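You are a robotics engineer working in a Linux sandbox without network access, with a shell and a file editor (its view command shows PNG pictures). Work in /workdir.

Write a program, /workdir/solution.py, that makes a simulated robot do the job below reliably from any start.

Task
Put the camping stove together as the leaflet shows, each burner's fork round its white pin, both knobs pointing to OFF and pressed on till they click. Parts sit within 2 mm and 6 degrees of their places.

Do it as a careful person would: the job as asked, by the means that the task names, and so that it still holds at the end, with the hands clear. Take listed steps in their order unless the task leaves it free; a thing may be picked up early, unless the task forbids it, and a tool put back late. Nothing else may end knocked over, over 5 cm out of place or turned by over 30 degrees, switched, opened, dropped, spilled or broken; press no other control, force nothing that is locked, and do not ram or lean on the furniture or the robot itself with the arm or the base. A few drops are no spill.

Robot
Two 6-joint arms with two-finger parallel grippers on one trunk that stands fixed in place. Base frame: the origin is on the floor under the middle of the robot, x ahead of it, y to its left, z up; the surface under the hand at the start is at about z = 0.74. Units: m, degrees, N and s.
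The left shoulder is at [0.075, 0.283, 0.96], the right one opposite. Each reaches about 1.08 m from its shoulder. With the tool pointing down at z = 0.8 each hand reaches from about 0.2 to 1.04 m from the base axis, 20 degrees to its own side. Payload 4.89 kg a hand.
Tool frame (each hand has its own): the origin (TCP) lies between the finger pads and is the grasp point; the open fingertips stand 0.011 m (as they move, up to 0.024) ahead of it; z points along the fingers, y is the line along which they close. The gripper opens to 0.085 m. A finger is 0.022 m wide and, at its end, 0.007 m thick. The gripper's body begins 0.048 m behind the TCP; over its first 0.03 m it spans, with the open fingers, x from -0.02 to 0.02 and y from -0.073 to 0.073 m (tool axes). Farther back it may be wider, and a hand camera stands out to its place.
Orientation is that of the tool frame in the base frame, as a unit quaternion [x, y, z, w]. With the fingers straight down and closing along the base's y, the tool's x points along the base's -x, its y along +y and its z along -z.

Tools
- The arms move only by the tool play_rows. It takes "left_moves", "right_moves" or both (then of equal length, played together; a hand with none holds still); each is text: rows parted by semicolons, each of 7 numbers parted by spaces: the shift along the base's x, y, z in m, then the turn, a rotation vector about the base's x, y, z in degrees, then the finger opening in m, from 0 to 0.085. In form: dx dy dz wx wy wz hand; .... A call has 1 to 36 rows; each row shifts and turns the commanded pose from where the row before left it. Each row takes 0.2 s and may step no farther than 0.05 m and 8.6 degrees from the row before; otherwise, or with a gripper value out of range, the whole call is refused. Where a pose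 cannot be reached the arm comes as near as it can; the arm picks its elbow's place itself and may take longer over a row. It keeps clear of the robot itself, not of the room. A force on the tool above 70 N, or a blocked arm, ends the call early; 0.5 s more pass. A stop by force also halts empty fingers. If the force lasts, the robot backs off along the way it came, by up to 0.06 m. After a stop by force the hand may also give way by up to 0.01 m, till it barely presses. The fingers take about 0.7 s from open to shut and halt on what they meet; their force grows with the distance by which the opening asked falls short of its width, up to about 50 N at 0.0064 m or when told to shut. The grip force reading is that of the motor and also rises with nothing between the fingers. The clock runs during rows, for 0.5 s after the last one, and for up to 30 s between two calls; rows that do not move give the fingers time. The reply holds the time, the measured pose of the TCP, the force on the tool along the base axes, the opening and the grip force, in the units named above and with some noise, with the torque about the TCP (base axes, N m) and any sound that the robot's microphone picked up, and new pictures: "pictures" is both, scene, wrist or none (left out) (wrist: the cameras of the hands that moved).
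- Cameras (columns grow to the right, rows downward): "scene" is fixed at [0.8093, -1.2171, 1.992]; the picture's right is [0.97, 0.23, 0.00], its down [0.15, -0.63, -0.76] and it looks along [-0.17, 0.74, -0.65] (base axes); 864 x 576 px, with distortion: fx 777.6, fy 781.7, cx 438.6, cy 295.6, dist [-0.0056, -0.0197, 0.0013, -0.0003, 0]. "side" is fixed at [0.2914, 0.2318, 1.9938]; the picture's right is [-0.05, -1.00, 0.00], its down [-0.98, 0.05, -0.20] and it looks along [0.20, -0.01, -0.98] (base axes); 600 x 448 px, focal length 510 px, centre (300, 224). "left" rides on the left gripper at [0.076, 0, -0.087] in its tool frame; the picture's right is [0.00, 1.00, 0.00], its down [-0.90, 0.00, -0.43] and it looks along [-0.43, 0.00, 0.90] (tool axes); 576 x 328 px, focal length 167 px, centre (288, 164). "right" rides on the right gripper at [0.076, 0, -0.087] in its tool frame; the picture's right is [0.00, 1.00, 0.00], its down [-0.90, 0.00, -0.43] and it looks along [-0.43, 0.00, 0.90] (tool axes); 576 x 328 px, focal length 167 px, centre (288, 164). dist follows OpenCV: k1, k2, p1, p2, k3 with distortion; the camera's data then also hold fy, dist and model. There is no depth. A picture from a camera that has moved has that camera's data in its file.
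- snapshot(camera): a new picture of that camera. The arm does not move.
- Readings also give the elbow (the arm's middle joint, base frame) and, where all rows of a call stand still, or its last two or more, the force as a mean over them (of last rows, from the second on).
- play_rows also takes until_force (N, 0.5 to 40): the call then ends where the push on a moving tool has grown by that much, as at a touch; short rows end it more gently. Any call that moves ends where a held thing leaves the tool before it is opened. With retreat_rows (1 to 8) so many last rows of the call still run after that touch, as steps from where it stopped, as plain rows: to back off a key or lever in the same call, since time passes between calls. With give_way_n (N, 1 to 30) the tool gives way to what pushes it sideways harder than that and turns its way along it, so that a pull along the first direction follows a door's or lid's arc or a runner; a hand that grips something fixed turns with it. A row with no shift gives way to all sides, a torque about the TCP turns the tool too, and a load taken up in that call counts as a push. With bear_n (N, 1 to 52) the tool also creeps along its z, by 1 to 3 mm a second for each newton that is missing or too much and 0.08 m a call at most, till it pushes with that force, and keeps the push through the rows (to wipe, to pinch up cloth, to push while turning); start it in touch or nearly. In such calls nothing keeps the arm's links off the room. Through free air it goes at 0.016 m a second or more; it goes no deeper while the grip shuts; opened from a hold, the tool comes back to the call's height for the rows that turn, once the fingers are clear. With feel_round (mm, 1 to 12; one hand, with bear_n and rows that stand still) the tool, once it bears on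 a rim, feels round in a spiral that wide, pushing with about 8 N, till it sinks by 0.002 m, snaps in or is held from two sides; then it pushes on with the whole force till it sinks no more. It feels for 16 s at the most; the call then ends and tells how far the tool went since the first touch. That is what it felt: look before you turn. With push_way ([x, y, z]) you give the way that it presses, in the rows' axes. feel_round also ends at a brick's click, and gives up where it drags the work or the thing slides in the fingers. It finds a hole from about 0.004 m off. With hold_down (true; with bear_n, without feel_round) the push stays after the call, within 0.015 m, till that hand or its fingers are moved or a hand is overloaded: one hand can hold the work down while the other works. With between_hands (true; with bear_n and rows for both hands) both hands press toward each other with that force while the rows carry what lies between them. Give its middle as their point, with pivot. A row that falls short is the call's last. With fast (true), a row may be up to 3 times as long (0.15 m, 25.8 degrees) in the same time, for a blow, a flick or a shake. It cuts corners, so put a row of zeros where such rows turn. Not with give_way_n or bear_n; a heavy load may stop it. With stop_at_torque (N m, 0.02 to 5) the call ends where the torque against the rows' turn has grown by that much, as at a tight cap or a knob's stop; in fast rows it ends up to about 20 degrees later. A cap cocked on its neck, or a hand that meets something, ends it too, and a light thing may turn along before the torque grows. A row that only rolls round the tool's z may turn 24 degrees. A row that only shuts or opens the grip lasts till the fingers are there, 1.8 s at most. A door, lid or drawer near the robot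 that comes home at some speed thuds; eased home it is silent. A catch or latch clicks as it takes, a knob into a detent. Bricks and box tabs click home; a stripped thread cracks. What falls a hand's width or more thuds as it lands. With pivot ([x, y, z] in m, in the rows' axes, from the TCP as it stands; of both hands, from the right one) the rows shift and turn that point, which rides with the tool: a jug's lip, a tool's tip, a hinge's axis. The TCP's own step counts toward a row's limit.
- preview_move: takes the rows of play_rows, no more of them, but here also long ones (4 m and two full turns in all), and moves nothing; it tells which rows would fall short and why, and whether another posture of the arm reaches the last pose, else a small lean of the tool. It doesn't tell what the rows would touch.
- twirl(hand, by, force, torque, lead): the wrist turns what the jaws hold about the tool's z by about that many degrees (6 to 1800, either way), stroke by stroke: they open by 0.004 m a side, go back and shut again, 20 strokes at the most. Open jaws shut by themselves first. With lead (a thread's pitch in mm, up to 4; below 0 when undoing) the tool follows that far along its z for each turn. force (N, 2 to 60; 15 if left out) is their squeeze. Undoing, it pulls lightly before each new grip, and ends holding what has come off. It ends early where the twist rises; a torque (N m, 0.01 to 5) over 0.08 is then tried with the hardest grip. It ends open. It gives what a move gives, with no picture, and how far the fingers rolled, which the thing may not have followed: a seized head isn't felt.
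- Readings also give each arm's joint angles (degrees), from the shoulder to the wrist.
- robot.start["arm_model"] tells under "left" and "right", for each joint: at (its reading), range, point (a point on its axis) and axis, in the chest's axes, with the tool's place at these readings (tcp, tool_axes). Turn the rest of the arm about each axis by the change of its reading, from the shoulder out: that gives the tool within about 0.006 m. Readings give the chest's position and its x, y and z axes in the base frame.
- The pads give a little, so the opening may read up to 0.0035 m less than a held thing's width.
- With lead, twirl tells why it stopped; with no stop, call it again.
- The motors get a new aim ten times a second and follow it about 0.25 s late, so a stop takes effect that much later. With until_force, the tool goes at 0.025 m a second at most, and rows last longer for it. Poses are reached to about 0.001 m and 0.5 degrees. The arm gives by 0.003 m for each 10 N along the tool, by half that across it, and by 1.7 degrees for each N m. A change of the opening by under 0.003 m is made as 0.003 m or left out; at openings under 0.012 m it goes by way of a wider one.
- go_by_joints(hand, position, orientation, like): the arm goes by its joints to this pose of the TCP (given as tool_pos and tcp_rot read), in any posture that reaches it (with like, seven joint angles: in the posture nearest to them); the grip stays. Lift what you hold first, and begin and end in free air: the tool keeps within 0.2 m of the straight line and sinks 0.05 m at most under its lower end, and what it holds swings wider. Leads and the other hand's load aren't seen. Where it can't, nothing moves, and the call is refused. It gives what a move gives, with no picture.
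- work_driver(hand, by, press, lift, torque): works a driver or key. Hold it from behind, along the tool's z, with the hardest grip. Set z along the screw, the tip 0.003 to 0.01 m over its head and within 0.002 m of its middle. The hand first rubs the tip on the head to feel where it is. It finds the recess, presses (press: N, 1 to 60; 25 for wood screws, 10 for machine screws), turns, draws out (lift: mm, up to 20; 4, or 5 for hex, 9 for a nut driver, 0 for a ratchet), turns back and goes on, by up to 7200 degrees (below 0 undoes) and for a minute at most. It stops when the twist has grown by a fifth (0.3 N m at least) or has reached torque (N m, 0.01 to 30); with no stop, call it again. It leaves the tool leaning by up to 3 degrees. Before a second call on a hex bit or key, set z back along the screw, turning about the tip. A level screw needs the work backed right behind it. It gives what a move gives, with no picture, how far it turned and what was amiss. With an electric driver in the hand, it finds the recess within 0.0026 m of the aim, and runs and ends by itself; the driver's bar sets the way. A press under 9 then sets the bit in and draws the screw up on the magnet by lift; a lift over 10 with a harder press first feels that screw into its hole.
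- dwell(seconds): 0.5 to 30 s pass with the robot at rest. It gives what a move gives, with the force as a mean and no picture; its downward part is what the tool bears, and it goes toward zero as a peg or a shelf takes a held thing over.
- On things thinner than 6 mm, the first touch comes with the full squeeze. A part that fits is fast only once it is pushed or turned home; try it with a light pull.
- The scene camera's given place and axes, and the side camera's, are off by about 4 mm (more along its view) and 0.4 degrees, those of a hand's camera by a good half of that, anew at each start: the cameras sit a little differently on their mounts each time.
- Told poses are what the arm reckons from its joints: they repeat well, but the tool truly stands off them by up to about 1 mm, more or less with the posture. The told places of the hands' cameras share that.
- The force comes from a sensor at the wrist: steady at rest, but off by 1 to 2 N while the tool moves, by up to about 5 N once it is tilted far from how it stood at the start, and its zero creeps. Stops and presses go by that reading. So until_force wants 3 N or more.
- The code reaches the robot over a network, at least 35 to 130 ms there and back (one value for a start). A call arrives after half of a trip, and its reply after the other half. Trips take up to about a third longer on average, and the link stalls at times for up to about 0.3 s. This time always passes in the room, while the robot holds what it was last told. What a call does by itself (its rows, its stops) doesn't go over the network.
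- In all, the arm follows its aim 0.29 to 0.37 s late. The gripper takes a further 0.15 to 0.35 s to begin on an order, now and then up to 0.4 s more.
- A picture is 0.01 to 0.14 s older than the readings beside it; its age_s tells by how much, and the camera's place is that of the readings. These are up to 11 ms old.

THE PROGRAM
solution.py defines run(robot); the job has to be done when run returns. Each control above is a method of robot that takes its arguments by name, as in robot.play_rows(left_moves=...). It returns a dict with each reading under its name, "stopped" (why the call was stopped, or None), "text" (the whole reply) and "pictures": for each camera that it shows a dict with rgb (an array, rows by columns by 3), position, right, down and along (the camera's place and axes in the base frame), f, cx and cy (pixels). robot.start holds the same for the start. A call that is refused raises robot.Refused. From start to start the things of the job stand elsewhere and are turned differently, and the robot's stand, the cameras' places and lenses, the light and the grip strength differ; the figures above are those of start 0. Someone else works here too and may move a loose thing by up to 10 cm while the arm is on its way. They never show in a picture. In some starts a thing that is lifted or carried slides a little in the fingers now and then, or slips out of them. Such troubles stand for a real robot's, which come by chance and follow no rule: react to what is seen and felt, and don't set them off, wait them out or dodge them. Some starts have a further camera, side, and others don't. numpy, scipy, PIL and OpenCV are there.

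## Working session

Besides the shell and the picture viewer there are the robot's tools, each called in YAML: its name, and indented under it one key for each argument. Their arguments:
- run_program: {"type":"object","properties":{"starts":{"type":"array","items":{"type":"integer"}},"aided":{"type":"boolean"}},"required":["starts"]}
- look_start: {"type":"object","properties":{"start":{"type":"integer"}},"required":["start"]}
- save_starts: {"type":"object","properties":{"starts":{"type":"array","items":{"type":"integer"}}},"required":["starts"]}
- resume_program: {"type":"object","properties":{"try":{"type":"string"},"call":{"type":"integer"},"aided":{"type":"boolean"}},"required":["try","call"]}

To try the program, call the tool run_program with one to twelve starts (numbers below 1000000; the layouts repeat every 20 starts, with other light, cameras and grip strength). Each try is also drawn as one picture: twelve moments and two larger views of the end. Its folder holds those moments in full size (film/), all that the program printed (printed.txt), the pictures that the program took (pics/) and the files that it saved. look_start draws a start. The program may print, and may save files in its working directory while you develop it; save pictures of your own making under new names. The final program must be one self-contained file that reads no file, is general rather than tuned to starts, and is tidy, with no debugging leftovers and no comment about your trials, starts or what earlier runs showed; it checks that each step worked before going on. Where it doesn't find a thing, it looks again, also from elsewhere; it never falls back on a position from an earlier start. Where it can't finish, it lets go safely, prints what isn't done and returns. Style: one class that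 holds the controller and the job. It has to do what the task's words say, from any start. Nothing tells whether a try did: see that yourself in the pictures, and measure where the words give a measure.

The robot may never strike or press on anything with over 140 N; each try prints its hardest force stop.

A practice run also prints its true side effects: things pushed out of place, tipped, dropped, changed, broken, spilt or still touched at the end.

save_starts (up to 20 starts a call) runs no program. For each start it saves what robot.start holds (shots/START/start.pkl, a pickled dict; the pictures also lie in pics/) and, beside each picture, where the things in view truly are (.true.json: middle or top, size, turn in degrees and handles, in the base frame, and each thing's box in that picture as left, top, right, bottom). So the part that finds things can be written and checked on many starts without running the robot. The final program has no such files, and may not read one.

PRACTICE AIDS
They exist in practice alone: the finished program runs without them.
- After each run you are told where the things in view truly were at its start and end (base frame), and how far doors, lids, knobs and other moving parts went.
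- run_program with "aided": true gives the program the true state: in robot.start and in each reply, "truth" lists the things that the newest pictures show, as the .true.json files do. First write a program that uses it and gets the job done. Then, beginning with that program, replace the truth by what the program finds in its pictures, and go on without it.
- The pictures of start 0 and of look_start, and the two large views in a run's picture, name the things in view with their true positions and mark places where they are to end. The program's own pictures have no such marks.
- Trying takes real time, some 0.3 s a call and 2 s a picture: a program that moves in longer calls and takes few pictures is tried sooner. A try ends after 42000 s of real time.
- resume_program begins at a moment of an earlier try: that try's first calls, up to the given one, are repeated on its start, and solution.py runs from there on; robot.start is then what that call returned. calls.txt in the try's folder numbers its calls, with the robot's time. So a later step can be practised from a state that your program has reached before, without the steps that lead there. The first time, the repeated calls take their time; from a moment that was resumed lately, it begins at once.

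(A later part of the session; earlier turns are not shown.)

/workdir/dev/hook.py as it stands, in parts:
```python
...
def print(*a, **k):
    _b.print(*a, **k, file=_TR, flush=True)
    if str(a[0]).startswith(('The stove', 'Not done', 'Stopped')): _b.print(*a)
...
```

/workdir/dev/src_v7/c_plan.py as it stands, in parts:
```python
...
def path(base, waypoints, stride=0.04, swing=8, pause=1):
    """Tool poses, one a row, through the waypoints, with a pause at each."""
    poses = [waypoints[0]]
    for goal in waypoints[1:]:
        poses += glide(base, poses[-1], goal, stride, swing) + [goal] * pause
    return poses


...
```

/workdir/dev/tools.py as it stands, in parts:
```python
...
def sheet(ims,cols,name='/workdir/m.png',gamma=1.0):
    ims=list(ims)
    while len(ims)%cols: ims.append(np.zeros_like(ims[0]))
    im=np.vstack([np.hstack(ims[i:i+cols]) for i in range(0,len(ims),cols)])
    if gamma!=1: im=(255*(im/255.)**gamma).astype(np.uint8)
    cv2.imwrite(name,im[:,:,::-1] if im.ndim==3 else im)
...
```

run_program:
  starts: [90,91,92,93,94,95,96,97,98,99,100,101]

```text
start 90: the program ran to its end; ended at 549 s after 206 calls; force stops 0; side effects: none; picture: runs/021_start90/film.png
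truly, at the start (base frame, m): large drip ring middle [0.473, -0.263, 0.747], turned 79.0 degrees; large burner base middle [0.404, 0.47, 0.751], turned 158.0 degrees; large flame ring middle [0.439, 0.052, 0.746], turned -73.0 degrees; large burner top middle [0.423, 0.328, 0.747], turned 25.0 degrees; pan support middle [0.668, 0.539, 0.766], turned -101.0 degrees; small drip ring middle [0.491, 0.639, 0.747], turned 34.0 degrees; small burner base middle [0.488, -0.084, 0.751], turned -30.0 degrees; small flame ring middle [0.492, 0.445, 0.746], turned 96.0 degrees; small burner top middle [0.399, -0.097, 0.747], turned 17.0 degrees; pan support middle [0.665, -0.121, 0.766], turned -173.0 degrees; gas knob middle [0.747, 0.741, 0.753], turned 60.0 degrees; gas knob middle [0.749, -0.263, 0.753], turned 178.0 degrees; camping stove middle [0.627, 0.2, 0.791], turned -90.0 degrees; leaflet middle [0.918, 0.287, 0.873], turned -84.0 degrees
truly, at the end (base frame, m): large drip ring middle [0.64, 0.299, 0.817], turned 80.0 degrees; large burner base middle [0.634, 0.3, 0.829], turned -90.0 degrees; large flame ring middle [0.64, 0.299, 0.841], turned -73.0 degrees; large burner top middle [0.639, 0.3, 0.849], turned 25.0 degrees; pan support middle [0.64, 0.3, 0.836], turned -90.0 degrees; small drip ring middle [0.64, 0.101, 0.817], turned 35.0 degrees; small burner base middle [0.634, 0.1, 0.829], turned -90.0 degrees; small flame ring middle [0.639, 0.1, 0.841], turned 126.0 degrees; small burner top middle [0.64, 0.1, 0.849], turned 17.0 degrees; pan support middle [0.64, 0.101, 0.836], turned -180.0 degrees; gas knob middle [0.538, 0.245, 0.825], turned -90.0 degrees; gas knob middle [0.538, 0.155, 0.825], turned -90.0 degrees
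The stove is assembled.

start 91: the program ran to its end; ended at 583 s after 219 calls; force stops 0; side effects: none; picture: runs/021_start91/film.png
truly, at the start (base frame, m): large drip ring middle [0.609, -0.323, 0.747], turned -109.0 degrees; large burner base middle [0.606, 0.516, 0.751], turned -95.0 degrees; large flame ring middle [0.604, 0.012, 0.746], turned 170.0 degrees; large burner top middle [0.609, 0.398, 0.747], turned -57.0 degrees; pan support middle [0.885, 0.486, 0.766], turned 64.0 degrees; small drip ring middle [0.646, 0.632, 0.747], turned -172.0 degrees; small burner base middle [0.676, -0.447, 0.751], turned 17.0 degrees; small flame ring middle [0.569, 0.31, 0.746], turned 8.0 degrees; small burner top middle [0.567, 0.13, 0.747], turned -28.0 degrees; pan support middle [0.787, -0.213, 0.766], turned -91.0 degrees; gas knob middle [0.743, 0.494, 0.753], turned -37.0 degrees; gas knob middle [0.898, -0.243, 0.753], turned 20.0 degrees; camping stove middle [0.777, 0.1, 0.791], turned -90.0 degrees
truly, at the end (base frame, m): large drip ring middle [0.789, 0.201, 0.817], turned -109.0 degrees; large burner base middle [0.784, 0.201, 0.829], turned -90.0 degrees; large flame ring middle [0.79, 0.201, 0.841], turned 170.0 degrees; large burner top middle [0.79, 0.2, 0.849], turned -57.0 degrees; pan support middle [0.79, 0.2, 0.836], turned -180.0 degrees; small drip ring middle [0.789, 0.0, 0.817], turned -173.0 degrees; small burner base middle [0.784, 0.0, 0.829], turned -90.0 degrees; small flame ring middle [0.789, 0.0, 0.841], turned 9.0 degrees; small burner top middle [0.79, 0.001, 0.849], turned -28.0 degrees; pan support middle [0.79, 0.0, 0.836], turned -90.0 degrees; gas knob middle [0.688, 0.145, 0.825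], turned -90.0 degrees; gas knob middle [0.688, 0.055, 0.825], turned -90.0 degrees
The stove is assembled.

start 92: the program ran to its end; ended at 1287 s after 364 calls; force stops 0; side effects: none; picture: runs/021_start92/film.png
truly, at the start (base frame, m): large drip ring middle [0.325, -0.324, 0.747], turned -68.0 degrees; large burner base middle [0.33, 0.377, 0.751], turned 131.0 degrees; large flame ring middle [0.266, -0.072, 0.746], turned 112.0 degrees; large burner top middle [0.267, 0.166, 0.747], turned -49.0 degrees; pan support middle [0.629, 0.469, 0.766], turned 119.0 degrees; small drip ring middle [0.332, 0.565, 0.747], turned 143.0 degrees; small burner base middle [0.351, -0.152, 0.751], turned 163.0 degrees; small flame ring middle [0.303, 0.272, 0.746], turned 100.0 degrees; small burner top middle [0.247, 0.051, 0.747], turned 85.0 degrees; pan support middle [0.59, -0.288, 0.766], turned 13.0 degrees; gas knob middle [0.43, 0.371, 0.753], turned 174.0 degrees; gas knob middle [0.312, -0.43, 0.753], turned 92.0 degrees; camping stove middle [0.477, 0.1, 0.791], turned -90.0 degrees; leaflet middle [0.758, 0.12, 0.873], turned -93.0 degrees
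truly, at the end (base frame, m): large drip ring middle [0.49, 0.201, 0.817], turned -98.0 degrees; large burner base middle [0.484, 0.2, 0.829], turned -90.0 degrees; large flame ring middle [0.49, 0.2, 0.841], turned 98.0 degrees; large burner top middle [0.49, 0.2, 0.849], turned -8.0 degrees; pan support middle [0.629, 0.469, 0.766], turned 119.0 degrees; small drip ring middle [0.49, -0.001, 0.817], turned 157.0 degrees; small burner base middle [0.484, 0.0, 0.829], turned -90.0 degrees; small flame ring middle [0.49, 0.0, 0.841], turned 108.0 degrees; small burner top middle [0.28, -0.12, 0.747], turned 13.0 degrees; pan support middle [0.59, -0.288, 0.766], turned 13.0 degrees; gas knob middle [0.43, 0.371, 0.753], turned 174.0 degrees; gas knob middle [0.312, -0.43, 0.753], turned 92.0 degrees
Stopped: the small burner top could not be fitted
Not done: small burner top, large pan support, small pan support, left gas knob, right gas knob

start 93: the program ran to its end; ended at 568 s after 210 calls; force stops 0; side effects: none; picture: runs/021_start93/film.png
truly, at the start (base frame, m): large drip ring middle [0.363, -0.24, 0.747], turned 92.0 degrees; large burner base middle [0.453, 0.356, 0.751], turned 91.0 degrees; large flame ring middle [0.289, -0.033, 0.746], turned 63.0 degrees; large burner top middle [0.365, 0.168, 0.747], turned -89.0 degrees; pan support middle [0.608, 0.435, 0.766], turned 164.0 degrees; small drip ring middle [0.409, 0.491, 0.747], turned -4.0 degrees; small burner base middle [0.302, -0.126, 0.751], turned 10.0 degrees; small flame ring middle [0.31, 0.251, 0.746], turned -108.0 degrees; small burner top middle [0.348, 0.077, 0.747], turned 19.0 degrees; pan support middle [0.62, -0.221, 0.766], turned -102.0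 degrees; gas knob middle [0.412, 0.611, 0.753], turned 113.0 degrees; gas knob middle [0.568, -0.391, 0.753], turned -149.0 degrees; camping stove middle [0.527, 0.1, 0.791], turned -90.0 degrees; leaflet middle [0.834, 0.063, 0.873], turned -94.0 degrees
truly, at the end (base frame, m): large drip ring middle [0.54, 0.2, 0.817], turned 92.0 degrees; large burner base middle [0.534, 0.2, 0.829], turned -89.0 degrees; large flame ring middle [0.54, 0.2, 0.841], turned 63.0 degrees; large burner top middle [0.539, 0.2, 0.849], turned -89.0 degrees; pan support middle [0.54, 0.2, 0.836], turned -180.0 degrees; small drip ring middle [0.54, 0.0, 0.817], turned 11.0 degrees; small burner base middle [0.534, 0.001, 0.829], turned -90.0 degrees; small flame ring middle [0.54, 0.001, 0.841], turned -108.0 degrees; small burner top middle [0.54, 0.0, 0.849], turned 19.0 degrees; pan support middle [0.54, 0.0, 0.836], turned -90.0 degrees; gas knob middle [0.438, 0.145, 0.825], turned -90.0 degrees; gas knob middle [0.438, 0.055, 0.825], turned -90.0 degrees
The stove is assembled.

start 94: the program ran to its end; ended at 587 s after 219 calls; force stops 0; side effects: none; picture: runs/021_start94/film.png
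truly, at the start (base frame, m): large drip ring middle [0.444, -0.251, 0.747], turned 173.0 degrees; large burner base middle [0.585, 0.459, 0.751], turned -89.0 degrees; large flame ring middle [0.436, 0.047, 0.746], turned -55.0 degrees; large burner top middle [0.443, 0.305, 0.747], turned -76.0 degrees; pan support middle [0.707, 0.642, 0.766], turned -93.0 degrees; small drip ring middle [0.437, 0.652, 0.747], turned -103.0 degrees; small burner base middle [0.563, -0.133, 0.751], turned 89.0 degrees; small flame ring middle [0.477, 0.54, 0.746], turned -8.0 degrees; small burner top middle [0.434, 0.135, 0.747], turned -166.0 degrees; pan support middle [0.82, -0.097, 0.766], turned -83.0 degrees; gas knob middle [0.578, 0.601, 0.753], turned -2.0 degrees; gas knob middle [0.69, -0.271, 0.753], turned -40.0 degrees; camping stove middle [0.627, 0.2, 0.791], turned -90.0 degrees; leaflet middle [0.894, 0.305, 0.873], turned -95.0 degrees
truly, at the end (base frame, m): large drip ring middle [0.639, 0.301, 0.817], turned 173.0 degrees; large burner base middle [0.634, 0.3, 0.829], turned -90.0 degrees; large flame ring middle [0.64, 0.3, 0.841], turned -54.0 degrees; large burner top middle [0.64, 0.3, 0.849], turned -49.0 degrees; pan support middle [0.639, 0.3, 0.836], turned -90.0 degrees; small drip ring middle [0.641, 0.1, 0.817], turned -102.0 degrees; small burner base middle [0.634, 0.1, 0.829], turned -91.0 degrees; small flame ring middle [0.64, 0.1, 0.841], turned -9.0 degrees; small burner top middle [0.64, 0.1, 0.849], turned -166.0 degrees; pan support middle [0.64, 0.1, 0.836], turned 1.0 degrees; gas knob middle [0.538, 0.245, 0.825], turned -90.0 degrees; gas knob middle [0.538, 0.155, 0.825], turned -90.0 degrees
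The stove is assembled.

start 95: the program ran to its end; ended at 631 s after 230 calls; force stops 0; side effects: none; picture: runs/021_start95/film.png
truly, at the start (base frame, m): large drip ring middle [0.357, -0.327, 0.747], turned -92.0 degrees; large burner base middle [0.36, 0.411, 0.751], turned 168.0 degrees; large flame ring middle [0.309, 0.058, 0.746], turned -154.0 degrees; large burner top middle [0.267, 0.229, 0.747], turned -75.0 degrees; pan support middle [0.567, 0.472, 0.766], turned -4.0 degrees; small drip ring middle [0.31, 0.6, 0.747], turned -58.0 degrees; small burner base middle [0.279, -0.039, 0.751], turned -113.0 degrees; small flame ring middle [0.265, 0.359, 0.746], turned -95.0 degrees; small burner top middle [0.272, 0.148, 0.747], turned 77.0 degrees; pan support middle [0.545, -0.195, 0.766], turned 124.0 degrees; gas knob middle [0.442, 0.679, 0.753], turned -119.0 degrees; gas knob middle [0.588, -0.396, 0.753], turned -121.0 degrees; camping stove middle [0.477, 0.15, 0.791], turned -90.0 degrees; leaflet middle [0.777, 0.096, 0.873], turned -95.0 degrees
truly, at the end (base frame, m): large drip ring middle [0.49, 0.25, 0.817], turned -76.0 degrees; large burner base middle [0.484, 0.25, 0.829], turned -89.0 degrees; large flame ring middle [0.49, 0.25, 0.841], turned -144.0 degrees; large burner top middle [0.489, 0.249, 0.849], turned -30.0 degrees; pan support middle [0.489, 0.25, 0.836], turned 0.0 degrees; small drip ring middle [0.49, 0.05, 0.817], turned -44.0 degrees; small burner base middle [0.484, 0.05, 0.829], turned -90.0 degrees; small flame ring middle [0.489, 0.05, 0.841], turned -80.0 degrees; small burner top middle [0.49, 0.05, 0.849], turned 77.0 degrees; pan support middle [0.491, 0.05, 0.836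], turned 90.0 degrees; gas knob middle [0.388, 0.195, 0.825], turned -90.0 degrees; gas knob middle [0.388, 0.105, 0.825], turned -90.0 degrees
The stove is assembled.

start 96: the program ran to its end; ended at 525 s after 201 calls; force stops 0; side effects: none; picture: runs/021_start96/film.png
truly, at the start (base frame, m): large drip ring middle [0.302, -0.241, 0.747], turned -128.0 degrees; large burner base middle [0.432, 0.421, 0.751], turned -88.0 degrees; large flame ring middle [0.351, 0.031, 0.746], turned -108.0 degrees; large burner top middle [0.364, 0.208, 0.747], turned -87.0 degrees; pan support middle [0.613, 0.443, 0.766], turned -93.0 degrees; small drip ring middle [0.432, 0.608, 0.747], turned 86.0 degrees; small burner base middle [0.431, -0.139, 0.751], turned -174.0 degrees; small flame ring middle [0.322, 0.346, 0.746], turned -162.0 degrees; small burner top middle [0.304, 0.13, 0.747], turned 32.0 degrees; pan support middle [0.606, -0.24, 0.766], turned -137.0 degrees; gas knob middle [0.67, 0.628, 0.753], turned 121.0 degrees; gas knob middle [0.426, -0.365, 0.753], turned 63.0 degrees; camping stove middle [0.527, 0.15, 0.791], turned -90.0 degrees; leaflet middle [0.844, 0.072, 0.873], turned -90.0 degrees
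truly, at the end (base frame, m): large drip ring middle [0.54, 0.25, 0.817], turned -112.0 degrees; large burner base middle [0.534, 0.25, 0.829], turned -89.0 degrees; large flame ring middle [0.54, 0.25, 0.841], turned -107.0 degrees; large burner top middle [0.54, 0.25, 0.849], turned -87.0 degrees; pan support middle [0.54, 0.25, 0.836], turned 180.0 degrees; small drip ring middle [0.54, 0.05, 0.817], turned 87.0 degrees; small burner base middle [0.534, 0.05, 0.829], turned -89.0 degrees; small flame ring middle [0.54, 0.05, 0.841], turned -146.0 degrees; small burner top middle [0.54, 0.05, 0.849], turned 32.0 degrees; pan support middle [0.54, 0.05, 0.836], turned -180.0 degrees; gas knob middle [0.438, 0.195, 0.825], turned -90.0 degrees; gas knob middle [0.438, 0.105, 0.825], turned -90.0 degrees
The stove is assembled.

start 97: the program ran to its end; ended at 541 s after 214 calls; force stops 0; side effects: none; picture: runs/021_start97/film.png
truly, at the start (base frame, m): large drip ring middle [0.464, -0.181, 0.747], turned 144.0 degrees; large burner base middle [0.441, 0.396, 0.751], turned 32.0 degrees; large flame ring middle [0.457, 0.009, 0.746], turned 82.0 degrees; large burner top middle [0.415, 0.216, 0.747], turned 176.0 degrees; pan support middle [0.62, 0.455, 0.766], turned -106.0 degrees; small drip ring middle [0.447, 0.566, 0.747], turned -85.0 degrees; small burner base middle [0.49, -0.368, 0.751], turned 130.0 degrees; small flame ring middle [0.426, 0.295, 0.746], turned -114.0 degrees; small burner top middle [0.443, 0.141, 0.747], turned -174.0 degrees; pan support middle [0.659, -0.192, 0.766], turned -75.0 degrees; gas knob middle [0.548, 0.686, 0.753], turned 33.0 degrees; gas knob middle [0.579, -0.334, 0.753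], turned -179.0 degrees; camping stove middle [0.627, 0.15, 0.791], turned -90.0 degrees; leaflet middle [0.939, 0.226, 0.873], turned -88.0 degrees
truly, at the end (base frame, m): large drip ring middle [0.64, 0.25, 0.817], turned 145.0 degrees; large burner base middle [0.635, 0.25, 0.829], turned -90.0 degrees; large flame ring middle [0.64, 0.25, 0.841], turned 82.0 degrees; large burner top middle [0.64, 0.25, 0.849], turned -169.0 degrees; pan support middle [0.64, 0.25, 0.836], turned -90.0 degrees; small drip ring middle [0.64, 0.051, 0.817], turned -84.0 degrees; small burner base middle [0.633, 0.05, 0.829], turned -89.0 degrees; small flame ring middle [0.64, 0.051, 0.841], turned -144.0 degrees; small burner top middle [0.64, 0.05, 0.849], turned -174.0 degrees; pan support middle [0.641, 0.051, 0.836], turned -90.0 degrees; gas knob middle [0.538, 0.195, 0.825], turned -90.0 degrees; gas knob middle [0.538, 0.105, 0.825], turned -89.0 degrees
The stove is assembled.

start 98: the program ran to its end; ended at 615 s after 226 calls; force stops 0; side effects: none; picture: runs/021_start98/film.png
truly, at the start (base frame, m): large drip ring middle [0.391, -0.458, 0.747], turned -108.0 degrees; large burner base middle [0.312, 0.258, 0.751], turned 168.0 degrees; large flame ring middle [0.347, -0.088, 0.746], turned 100.0 degrees; large burner top middle [0.341, 0.021, 0.747], turned 7.0 degrees; pan support middle [0.669, 0.389, 0.766], turned -140.0 degrees; small drip ring middle [0.412, 0.432, 0.747], turned 63.0 degrees; small burner base middle [0.353, -0.239, 0.751], turned 74.0 degrees; small flame ring middle [0.351, 0.173, 0.746], turned -97.0 degrees; small burner top middle [0.326, 0.105, 0.747], turned 77.0 degrees; pan support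 middle [0.589, -0.299, 0.766], turned -24.0 degrees; gas knob middle [0.655, 0.543, 0.753], turned -3.0 degrees; gas knob middle [0.436, -0.219, 0.753], turned -38.0 degrees; camping stove middle [0.527, 0.05, 0.791], turned -90.0 degrees; leaflet middle [0.834, -0.017, 0.873], turned -91.0 degrees
truly, at the end (base frame, m): large drip ring middle [0.539, 0.15, 0.817], turned -108.0 degrees; large burner base middle [0.534, 0.15, 0.829], turned -89.0 degrees; large flame ring middle [0.54, 0.15, 0.841], turned 100.0 degrees; large burner top middle [0.541, 0.15, 0.849], turned 22.0 degrees; pan support middle [0.54, 0.15, 0.836], turned -180.0 degrees; small drip ring middle [0.54, -0.049, 0.817], turned 79.0 degrees; small burner base middle [0.533, -0.05, 0.829], turned -90.0 degrees; small flame ring middle [0.54, -0.05, 0.841], turned -112.0 degrees; small burner top middle [0.54, -0.05, 0.849], turned 77.0 degrees; pan support middle [0.541, -0.05, 0.836], turned -90.0 degrees; gas knob middle [0.438, 0.005, 0.825], turned -90.0 degrees; gas knob middle [0.438, 0.095, 0.825], turned -90.0 degrees
The stove is assembled.

start 99: the program ran to its end; ended at 547 s after 213 calls; force stops 0; side effects: none; picture: runs/021_start99/film.png
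truly, at the start (base frame, m): large drip ring middle [0.368, -0.198, 0.747], turned 92.0 degrees; large burner base middle [0.292, 0.46, 0.751], turned -74.0 degrees; large flame ring middle [0.301, 0.109, 0.746], turned 86.0 degrees; large burner top middle [0.288, 0.207, 0.747], turned -106.0 degrees; pan support middle [0.617, 0.542, 0.766], turned 178.0 degrees; small drip ring middle [0.35, 0.636, 0.747], turned 133.0 degrees; small burner base middle [0.258, -0.086, 0.751], turned 5.0 degrees; small flame ring middle [0.274, 0.356, 0.746], turned 62.0 degrees; small burner top middle [0.286, -0.006, 0.747], turned 150.0 degrees; pan support middle [0.571, -0.198, 0.766], turned 104.0 degrees; gas knob middle [0.435, 0.425, 0.753], turned -26.0 degrees; gas knob middle [0.601, -0.343, 0.753], turned -59.0 degrees; leaflet middle [0.749, 0.165, 0.873], turned -99.0 degrees; camping stove middle [0.477, 0.15, 0.791], turned -90.0 degrees
truly, at the end (base frame, m): large drip ring middle [0.49, 0.25, 0.817], turned 48.0 degrees; large burner base middle [0.484, 0.25, 0.829], turned -90.0 degrees; large flame ring middle [0.489, 0.25, 0.841], turned 86.0 degrees; large burner top middle [0.489, 0.25, 0.849], turned -106.0 degrees; pan support middle [0.49, 0.251, 0.836], turned 90.0 degrees; small drip ring middle [0.489, 0.051, 0.817], turned 134.0 degrees; small burner base middle [0.484, 0.05, 0.829], turned -90.0 degrees; small flame ring middle [0.49, 0.05, 0.841], turned 76.0 degrees; small burner top middle [0.49, 0.05, 0.849], turned 150.0 degrees; pan support middle [0.49, 0.05, 0.836], turned 90.0 degrees; gas knob middle [0.388, 0.195, 0.825], turned -90.0 degrees; gas knob middle [0.388, 0.105, 0.825], turned -90.0 degrees
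The stove is assembled.

start 100: the program ran to its end; ended at 505 s after 192 calls; force stops 0; side effects: none; picture: runs/021_start100/film.png
truly, at the start (base frame, m): large drip ring middle [0.494, -0.203, 0.747], turned 104.0 degrees; large burner base middle [0.687, 0.677, 0.751], turned -92.0 degrees; large flame ring middle [0.438, 0.05, 0.746], turned -90.0 degrees; large burner top middle [0.45, 0.473, 0.747], turned -117.0 degrees; pan support middle [0.781, 0.521, 0.766], turned -162.0 degrees; small drip ring middle [0.459, 0.724, 0.747], turned 121.0 degrees; small burner base middle [0.402, -0.033, 0.751], turned -137.0 degrees; small flame ring middle [0.42, 0.319, 0.746], turned -46.0 degrees; small burner top middle [0.443, 0.136, 0.747], turned -173.0 degrees; pan support middle [0.845, -0.143, 0.766], turned -97.0 degrees; gas knob middle [0.629, 0.479, 0.753], turned -55.0 degrees; gas knob middle [0.511, -0.071, 0.753], turned -109.0 degrees; camping stove middle [0.627, 0.2, 0.791], turned -90.0 degrees
truly, at the end (base frame, m): large drip ring middle [0.64, 0.3, 0.817], turned 105.0 degrees; large burner base middle [0.635, 0.3, 0.829], turned -90.0 degrees; large flame ring middle [0.64, 0.3, 0.841], turned -90.0 degrees; large burner top middle [0.64, 0.3, 0.849], turned -117.0 degrees; pan support middle [0.639, 0.3, 0.836], turned 90.0 degrees; small drip ring middle [0.64, 0.1, 0.817], turned 122.0 degrees; small burner base middle [0.634, 0.1, 0.829], turned -90.0 degrees; small flame ring middle [0.64, 0.1, 0.841], turned -46.0 degrees; small burner top middle [0.64, 0.099, 0.849], turned -173.0 degrees; pan support middle [0.64, 0.099, 0.836], turned -90.0 degrees; gas knob middle [0.538, 0.245, 0.825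], turned -89.0 degrees; gas knob middle [0.538, 0.155, 0.825], turned -89.0 degrees
The stove is assembled.

start 101: the program ran to its end; ended at 585 s after 213 calls; force stops 0; side effects: none; picture: runs/021_start101/film.png
truly, at the start (base frame, m): large drip ring middle [0.381, -0.306, 0.747], turned -91.0 degrees; large burner base middle [0.303, 0.324, 0.751], turned 153.0 degrees; large flame ring middle [0.311, 0.068, 0.746], turned 111.0 degrees; large burner top middle [0.342, -0.045, 0.747], turned 15.0 degrees; pan support middle [0.586, 0.533, 0.766], turned -64.0 degrees; small drip ring middle [0.388, 0.546, 0.747], turned -43.0 degrees; small burner base middle [0.46, -0.407, 0.751], turned -82.0 degrees; small flame ring middle [0.355, 0.17, 0.746], turned -57.0 degrees; small burner top middle [0.317, -0.162, 0.747], turned 129.0 degrees; pan support middle [0.536, -0.198, 0.766], turned 2.0 degrees; gas knob middle [0.476, 0.355, 0.753], turned 167.0 degrees; gas knob middle [0.667, -0.329, 0.753], turned -110.0 degrees; camping stove middle [0.527, 0.1, 0.791], turned -90.0 degrees; leaflet middle [0.78, 0.149, 0.873], turned -94.0 degrees
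truly, at the end (base frame, m): large drip ring middle [0.54, 0.2, 0.817], turned -75.0 degrees; large burner base middle [0.534, 0.2, 0.829], turned -90.0 degrees; large flame ring middle [0.54, 0.2, 0.841], turned 111.0 degrees; large burner top middle [0.54, 0.2, 0.849], turned 15.0 degrees; pan support middle [0.54, 0.2, 0.836], turned 0.0 degrees; small drip ring middle [0.54, 0.0, 0.817], turned -28.0 degrees; small burner base middle [0.534, 0.0, 0.829], turned -90.0 degrees; small flame ring middle [0.54, 0.0, 0.841], turned -57.0 degrees; small burner top middle [0.539, 0.0, 0.849], turned 129.0 degrees; pan support middle [0.54, 0.001, 0.836], turned 1.0 degrees; gas knob middle [0.438, 0.145, 0.825], turned -89.0 degrees; gas knob middle [0.438, 0.055, 0.825], turned -90.0 degrees
The stove is assembled.
```

View /workdir/runs/021_start92/film.png

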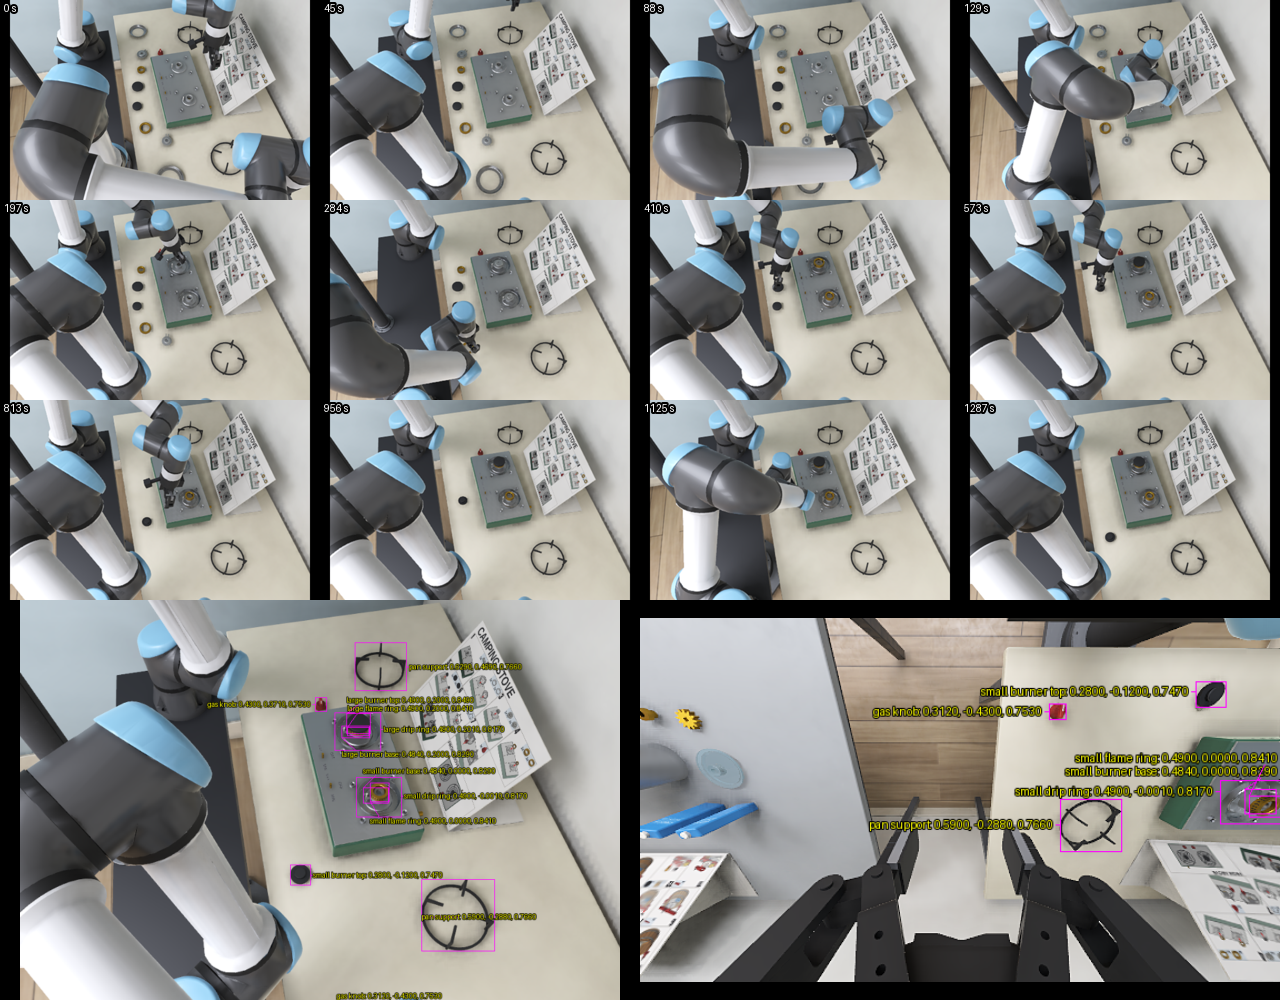

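```bash
cd /workdir; sed -n '95,364p' runs/021_start92/calls.txt | awk '{printf "%s:%s:%s  ", $1,$2,substr($4,1,4)} END{print ""}'; ls runs/021_start92/pics | grep png | tr '\n' ' '; cat dev/tools.py | head -40
```

```text
95:292.4:play  96:294.0:play  97:298.2:play  98:300.0:play  99:301.2:play  100:302.4:play  101:304.2:play  102:305.8:play  103:307.1:play  104:313.8:play  105:313.9:prev  106:318.4:play  107:322.7:play  108:324.0:play  109:326.1:play  110:328.4:play  111:330.1:play  112:333.9:play  113:335.6:play  114:336.8:play  115:338.5:play  116:339.9:play  117:341.3:play  118:341.6:prev  119:345.5:play  120:349.6:play  121:351.0:play  122:352.2:play  123:354.3:play  124:356.8:play  125:358.4:play  126:360.1:play  127:360.2:snap  128:362.4:play  129:364.0:play  130:367.3:play  131:385.1:play  132:387.8:play  133:392.3:play  134:398.6:play  135:404.7:play  136:409.7:play  137:427.4:play  138:432.0:play  139:437.4:play  140:442.8:play  141:443.0:prev  142:447.9:play  143:453.3:play  144:454.6:play  145:455.8:play  146:457.0:play  147:459.1:play  148:461.6:play  149:463.2:play  150:466.4:play  151:468.1:play  152:469.3:play  153:470.5:play  154:472.2:play  155:473.8:play  156:475.4:play  157:479.8:play  158:479.9:prev  159:485.8:play  160:489.4:play  161:490.7:play  162:492.9:play  163:495.2:play  164:496.8:play  165:498.9:play  166:499.0:snap  167:501.1:play  168:502.5:play  169:508.0:play  170:513.8:play  171:538.6:play  172:541.3:play  173:545.8:play  174:552.1:play  175:558.0:play  176:563.1:play  177:572.7:prev  178:572.9:prev  179:578.1:play  180:578.3:prev  181:578.4:prev  182:578.6:prev  183:578.8:prev  184:578.9:prev  185:584.4:play  186:586.7:play  187:587.9:play  188:589.1:play  189:591.2:play  190:593.7:play  191:597.5:play  192:599.9:play  193:601.9:play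  194:603.5:play  195:605.1:play  196:608.4:play  197:629.3:play  198:632.0:play  199:637.3:play  200:642.4:play  201:647.7:play  202:653.3:play  203:663.4:prev  204:669.0:play  205:669.1:prev  206:669.3:prev  207:669.5:prev  208:669.6:prev  209:669.8:prev  210:670.0:prev  211:676.0:play  212:678.3:play  213:679.5:play  214:681.6:play  215:684.1:play  216:687.9:play  217:691.0:play  218:693.1:play  219:694.7:play  220:696.3:play  221:702.2:play  222:707.6:play  223:729.2:play  224:735.0:play  225:740.6:play  226:745.9:play  227:751.0:play  228:756.2:play  229:761.9:play  230:771.6:prev  231:771.7:prev  232:777.4:play  233:777.5:prev  234:777.7:prev  235:777.8:prev  236:778.0:prev  237:778.2:prev  238:784.2:play  239:786.5:play  240:788.6:play  241:791.1:play  242:794.9:play  243:796.7:play  244:798.6:play  245:800.2:play  246:801.6:play  247:807.2:play  248:812.9:play  249:832.7:play  250:838.6:play  251:844.9:play  252:848.2:play  253:853.4:play  254:859.2:play  255:874.9:play  256:875.1:prev  257:875.2:prev  258:875.4:prev  259:875.5:prev  260:875.7:prev  261:875.9:prev  262:876.0:prev  263:882.5:play  264:884.8:play  265:886.9:play  266:889.1:play  267:892.9:play  268:895.1:play  269:897.3:play  270:899.1:play  271:900.7:play  272:906.2:play  273:912.0:play  274:935.7:play  275:941.8:play  276:947.1:play  277:950.2:play  278:956.1:play  279:962.1:play  280:972.2:prev  281:972.3:prev  282:978.5:play  283:978.7:prev  284:978.9:prev  285:979.0:prev  286:979.2:prev  287:979.4:prev  288:985.8:play  289:988.1:play  290:990.2:play  291:992.9:play  292:996.7:play  293:999.7:play  294:1001.8:play  295:1003.4:play  296:1004.8:play  297:1008.5:play  298:1029.7:play  299:1035.8:play  300:1040.7:play  301:1044.1:play  302:1050.0:play  303:1056.0:play  304:1068.2:play  305:1074.2:play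  306:1079.1:play  307:1082.4:play  308:1088.3:play  309:1094.3:play  310:1110.2:play  311:1110.4:prev  312:1110.5:prev  313:1110.7:prev  314:1110.8:prev  315:1111.0:prev  316:1111.2:prev  317:1111.3:prev  318:1117.7:play  319:1120.0:play  320:1121.2:play  321:1122.4:play  322:1124.5:play  323:1127.0:play  324:1130.8:play  325:1133.8:play  326:1135.7:play  327:1137.5:play  328:1139.1:play  329:1144.4:play  330:1150.5:play  331:1169.8:play  332:1172.5:play  333:1178.4:play  334:1183.5:play  335:1186.4:play  336:1200.7:play  337:1206.2:play  338:1209.5:play  339:1214.1:play  340:1214.2:prev  341:1219.3:play  342:1223.2:play  343:1223.5:prev  344:1226.8:play  345:1230.6:play  346:1231.0:prev  347:1234.2:play  348:1238.5:play  349:1238.8:prev  350:1242.5:play  351:1246.6:play  352:1246.9:prev  353:1250.4:play  354:1255.4:play  355:1255.7:prev  356:1260.2:play  357:1263.5:play  358:1263.8:prev  359:1266.4:play  360:1271.8:play  361:1272.1:prev  362:1276.6:play  363:1281.7:play  364:1287.0:play  
000_left.png 000_right.png 000_scene.png 000_side.png 003_left.png 004_left.png 006_left.png 007_left.png 009_left.png 010_left.png 012_left.png 014_left.png 018_right.png 020_right.png 022_right.png 023_right.png 025_right.png 027_right.png 028_right.png 030_right.png 033_right.png 035_right.png 043_right.png 045_right.png 052_right.png 056_left.png 057_left.png 063_left.png 065_left.png 071_left.png 073_left.png 074_left.png 081_left.png 083_left.png 089_left.png 093_right.png 094_right.png 101_right.png 103_right.png 107_right.png 111_left.png 112_left.png 114_left.png 118_right.png 119_right.png 127_right.png 134_right.png 137_left.png 139_left.png 144_left.png 150_left.png 152_left.png 153_left.png 160_left.png 161_left.png 163_left.png 164_left.png 165_left.png 167_left.png 169_right.png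 171_left.png 173_left.png 176_right.png 179_left.png 180_left.png 188_left.png 194_left.png 198_right.png 199_right.png 204_right.png 205_right.png 207_right.png 210_left.png 211_left.png 213_left.png 215_right.png 217_left.png 227_left.png 238_left.png 239_left.png 240_left.png 241_left.png 244_right.png 246_left.png 255_left.png 265_left.png 267_right.png 268_right.png 271_left.png 273_right.png 275_left.png 285_right.png 293_right.png 295_left.png 297_left.png 299_right.png 300_right.png 302_left.png 312_left.png 320_left.png 323_right.png 324_right.png 326_left.png 327_left.png 330_right.png 339_right.png 347_right.png 348_right.png 350_right.png 352_left.png 353_left.png 355_right.png 356_right.png 359_left.png 360_left.png 362_right.png 371_right.png 382_right.png 384_left.png 385_left.png 386_left.png 388_right.png 389_right.png 392_left.png 393_left.png 396_right.png 397_right.png 399_right.png 400_right.png 402_right.png 403_right.png 405_right.png 406_right.png 408_right.png 410_right.png 412_right.png 413_right.png 415_right.png 416_right.png 418_right.png 419_right.png import numpy as np, cv2, pickle
def load(run,name='log.pkl'):
    import glob
    return pickle.load(open(glob.glob(f'/workdir/runs/{run}*/{name}')[0],'rb'))
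def proj(p,X):
    d=np.atleast_2d(X)-p['position']
    z=d@p['along']
    return np.c_[p['cx']+p['f']*(d@p['right'])/z, p['cy']+p['f']*(d@p['down'])/z]
def crop(p,X,r,size=400,flip=True):
    uv=proj(p,X)[0]; z=(np.array(X)-p['position'])@p['along']
    rp=r*p['f']/z; s=size/2/rp
    M=np.array([[s,0,size/2-s*uv[0]],[0,s,size/2-s*uv[1]]])
    im=cv2.warpAffine(p['rgb'],M,(size,size),flags=cv2.INTER_CUBIC)
    return np.ascontiguousarray(im[::-1,::-1]) if flip else im
def sheet(ims,cols,name='/workdir/m.png',gamma=1.0):
    ims=list(ims)
    while len(ims)%cols: ims.append(np.zeros_like(ims[0]))
    im=np.vstack([np.hstack(ims[i:i+cols]) for i in range(0,len(ims),cols)])
    if gamma!=1: im=(255*(im/255.)**gamma).astype(np.uint8)
    cv2.imwrite(name,im[:,:,::-1] if im.ndim==3 else im)
def rect(p,z,x0,x1,y0,y1,res,interp=cv2.INTER_CUBIC):
    """top view: row <-> x (up = +x), col <-> y (left=+y)"""
    xs=np.arange(x1,x0,-res); ys=np.arange(y1,y0,-res)
    X=np.stack([*np.meshgrid(xs,ys,indexing='ij'),np.full((len(xs),len(ys)),z)],-1)
    uv=proj(p,X.reshape(-1,3)).reshape(len(xs),len(ys),2).astype(np.float32)
    uv[((X-p['position'])@p['along'])<0.01]=-10
    return cv2.remap(p['rgb'],uv[...,0],uv[...,1],interp)
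from scipy.spatial.transform import Rotation as Rot
from scipy.optimize import least_squares
def corrected(p,c):
    """c: 3 shift (camera axes, mm), 3 turn (deg), optional f%, cx, cy, """
    A=np.c_[p['right'],p['down'],p['along']]
    U,_,V=np.linalg.svd(A); A=U@V
    q=dict(p); q['cx']=p['cx']-0.5; q['cy']=p['cy']-0.5; q['position']=p['position']+A@c[:3]*1e-3
    B=A@Rot.from_rotvec(c[3:6],degrees=True).as_matrix()
    q['right'],q['down'],q['along']=B.T
    if len(c)>6: q['f']=p['f']*(1+c[6]/100)
    if len(c)>7: q['cx']=p['cx']+c[7]; q['cy']=p['cy']+c[8]
    return q
from scipy.ndimage import map_coordinates
```

```bash
cd /workdir; cat > dev/t45.py <<'E'
import sys,cv2,glob,numpy as np
sys.path.insert(0,'/workdir/dev')
from tools import sheet
d=sys.argv[1]; lo,hi=int(sys.argv[2]),int(sys.argv[3]); ims=[]
for f in sorted(glob.glob(f'/workdir/runs/{d}/pics/*.png')):
    n=int(f.split('/')[-1][:3])
    if lo<=n<=hi:
        im=np.ascontiguousarray(cv2.imread(f)[::-1,::-1,::-1][20:260,138:438])
        cv2.putText(im,f.split('/')[-1][:5],(2,14),0,0.55,(255,255,0),2); ims.append(im)
sheet(ims,5); print(len(ims))
E
python3 dev/t45.py 021_start92 188 275; cp m.png m2.png; python3 dev/t45.py 021_start92 371 420
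```

```text
26
25
```

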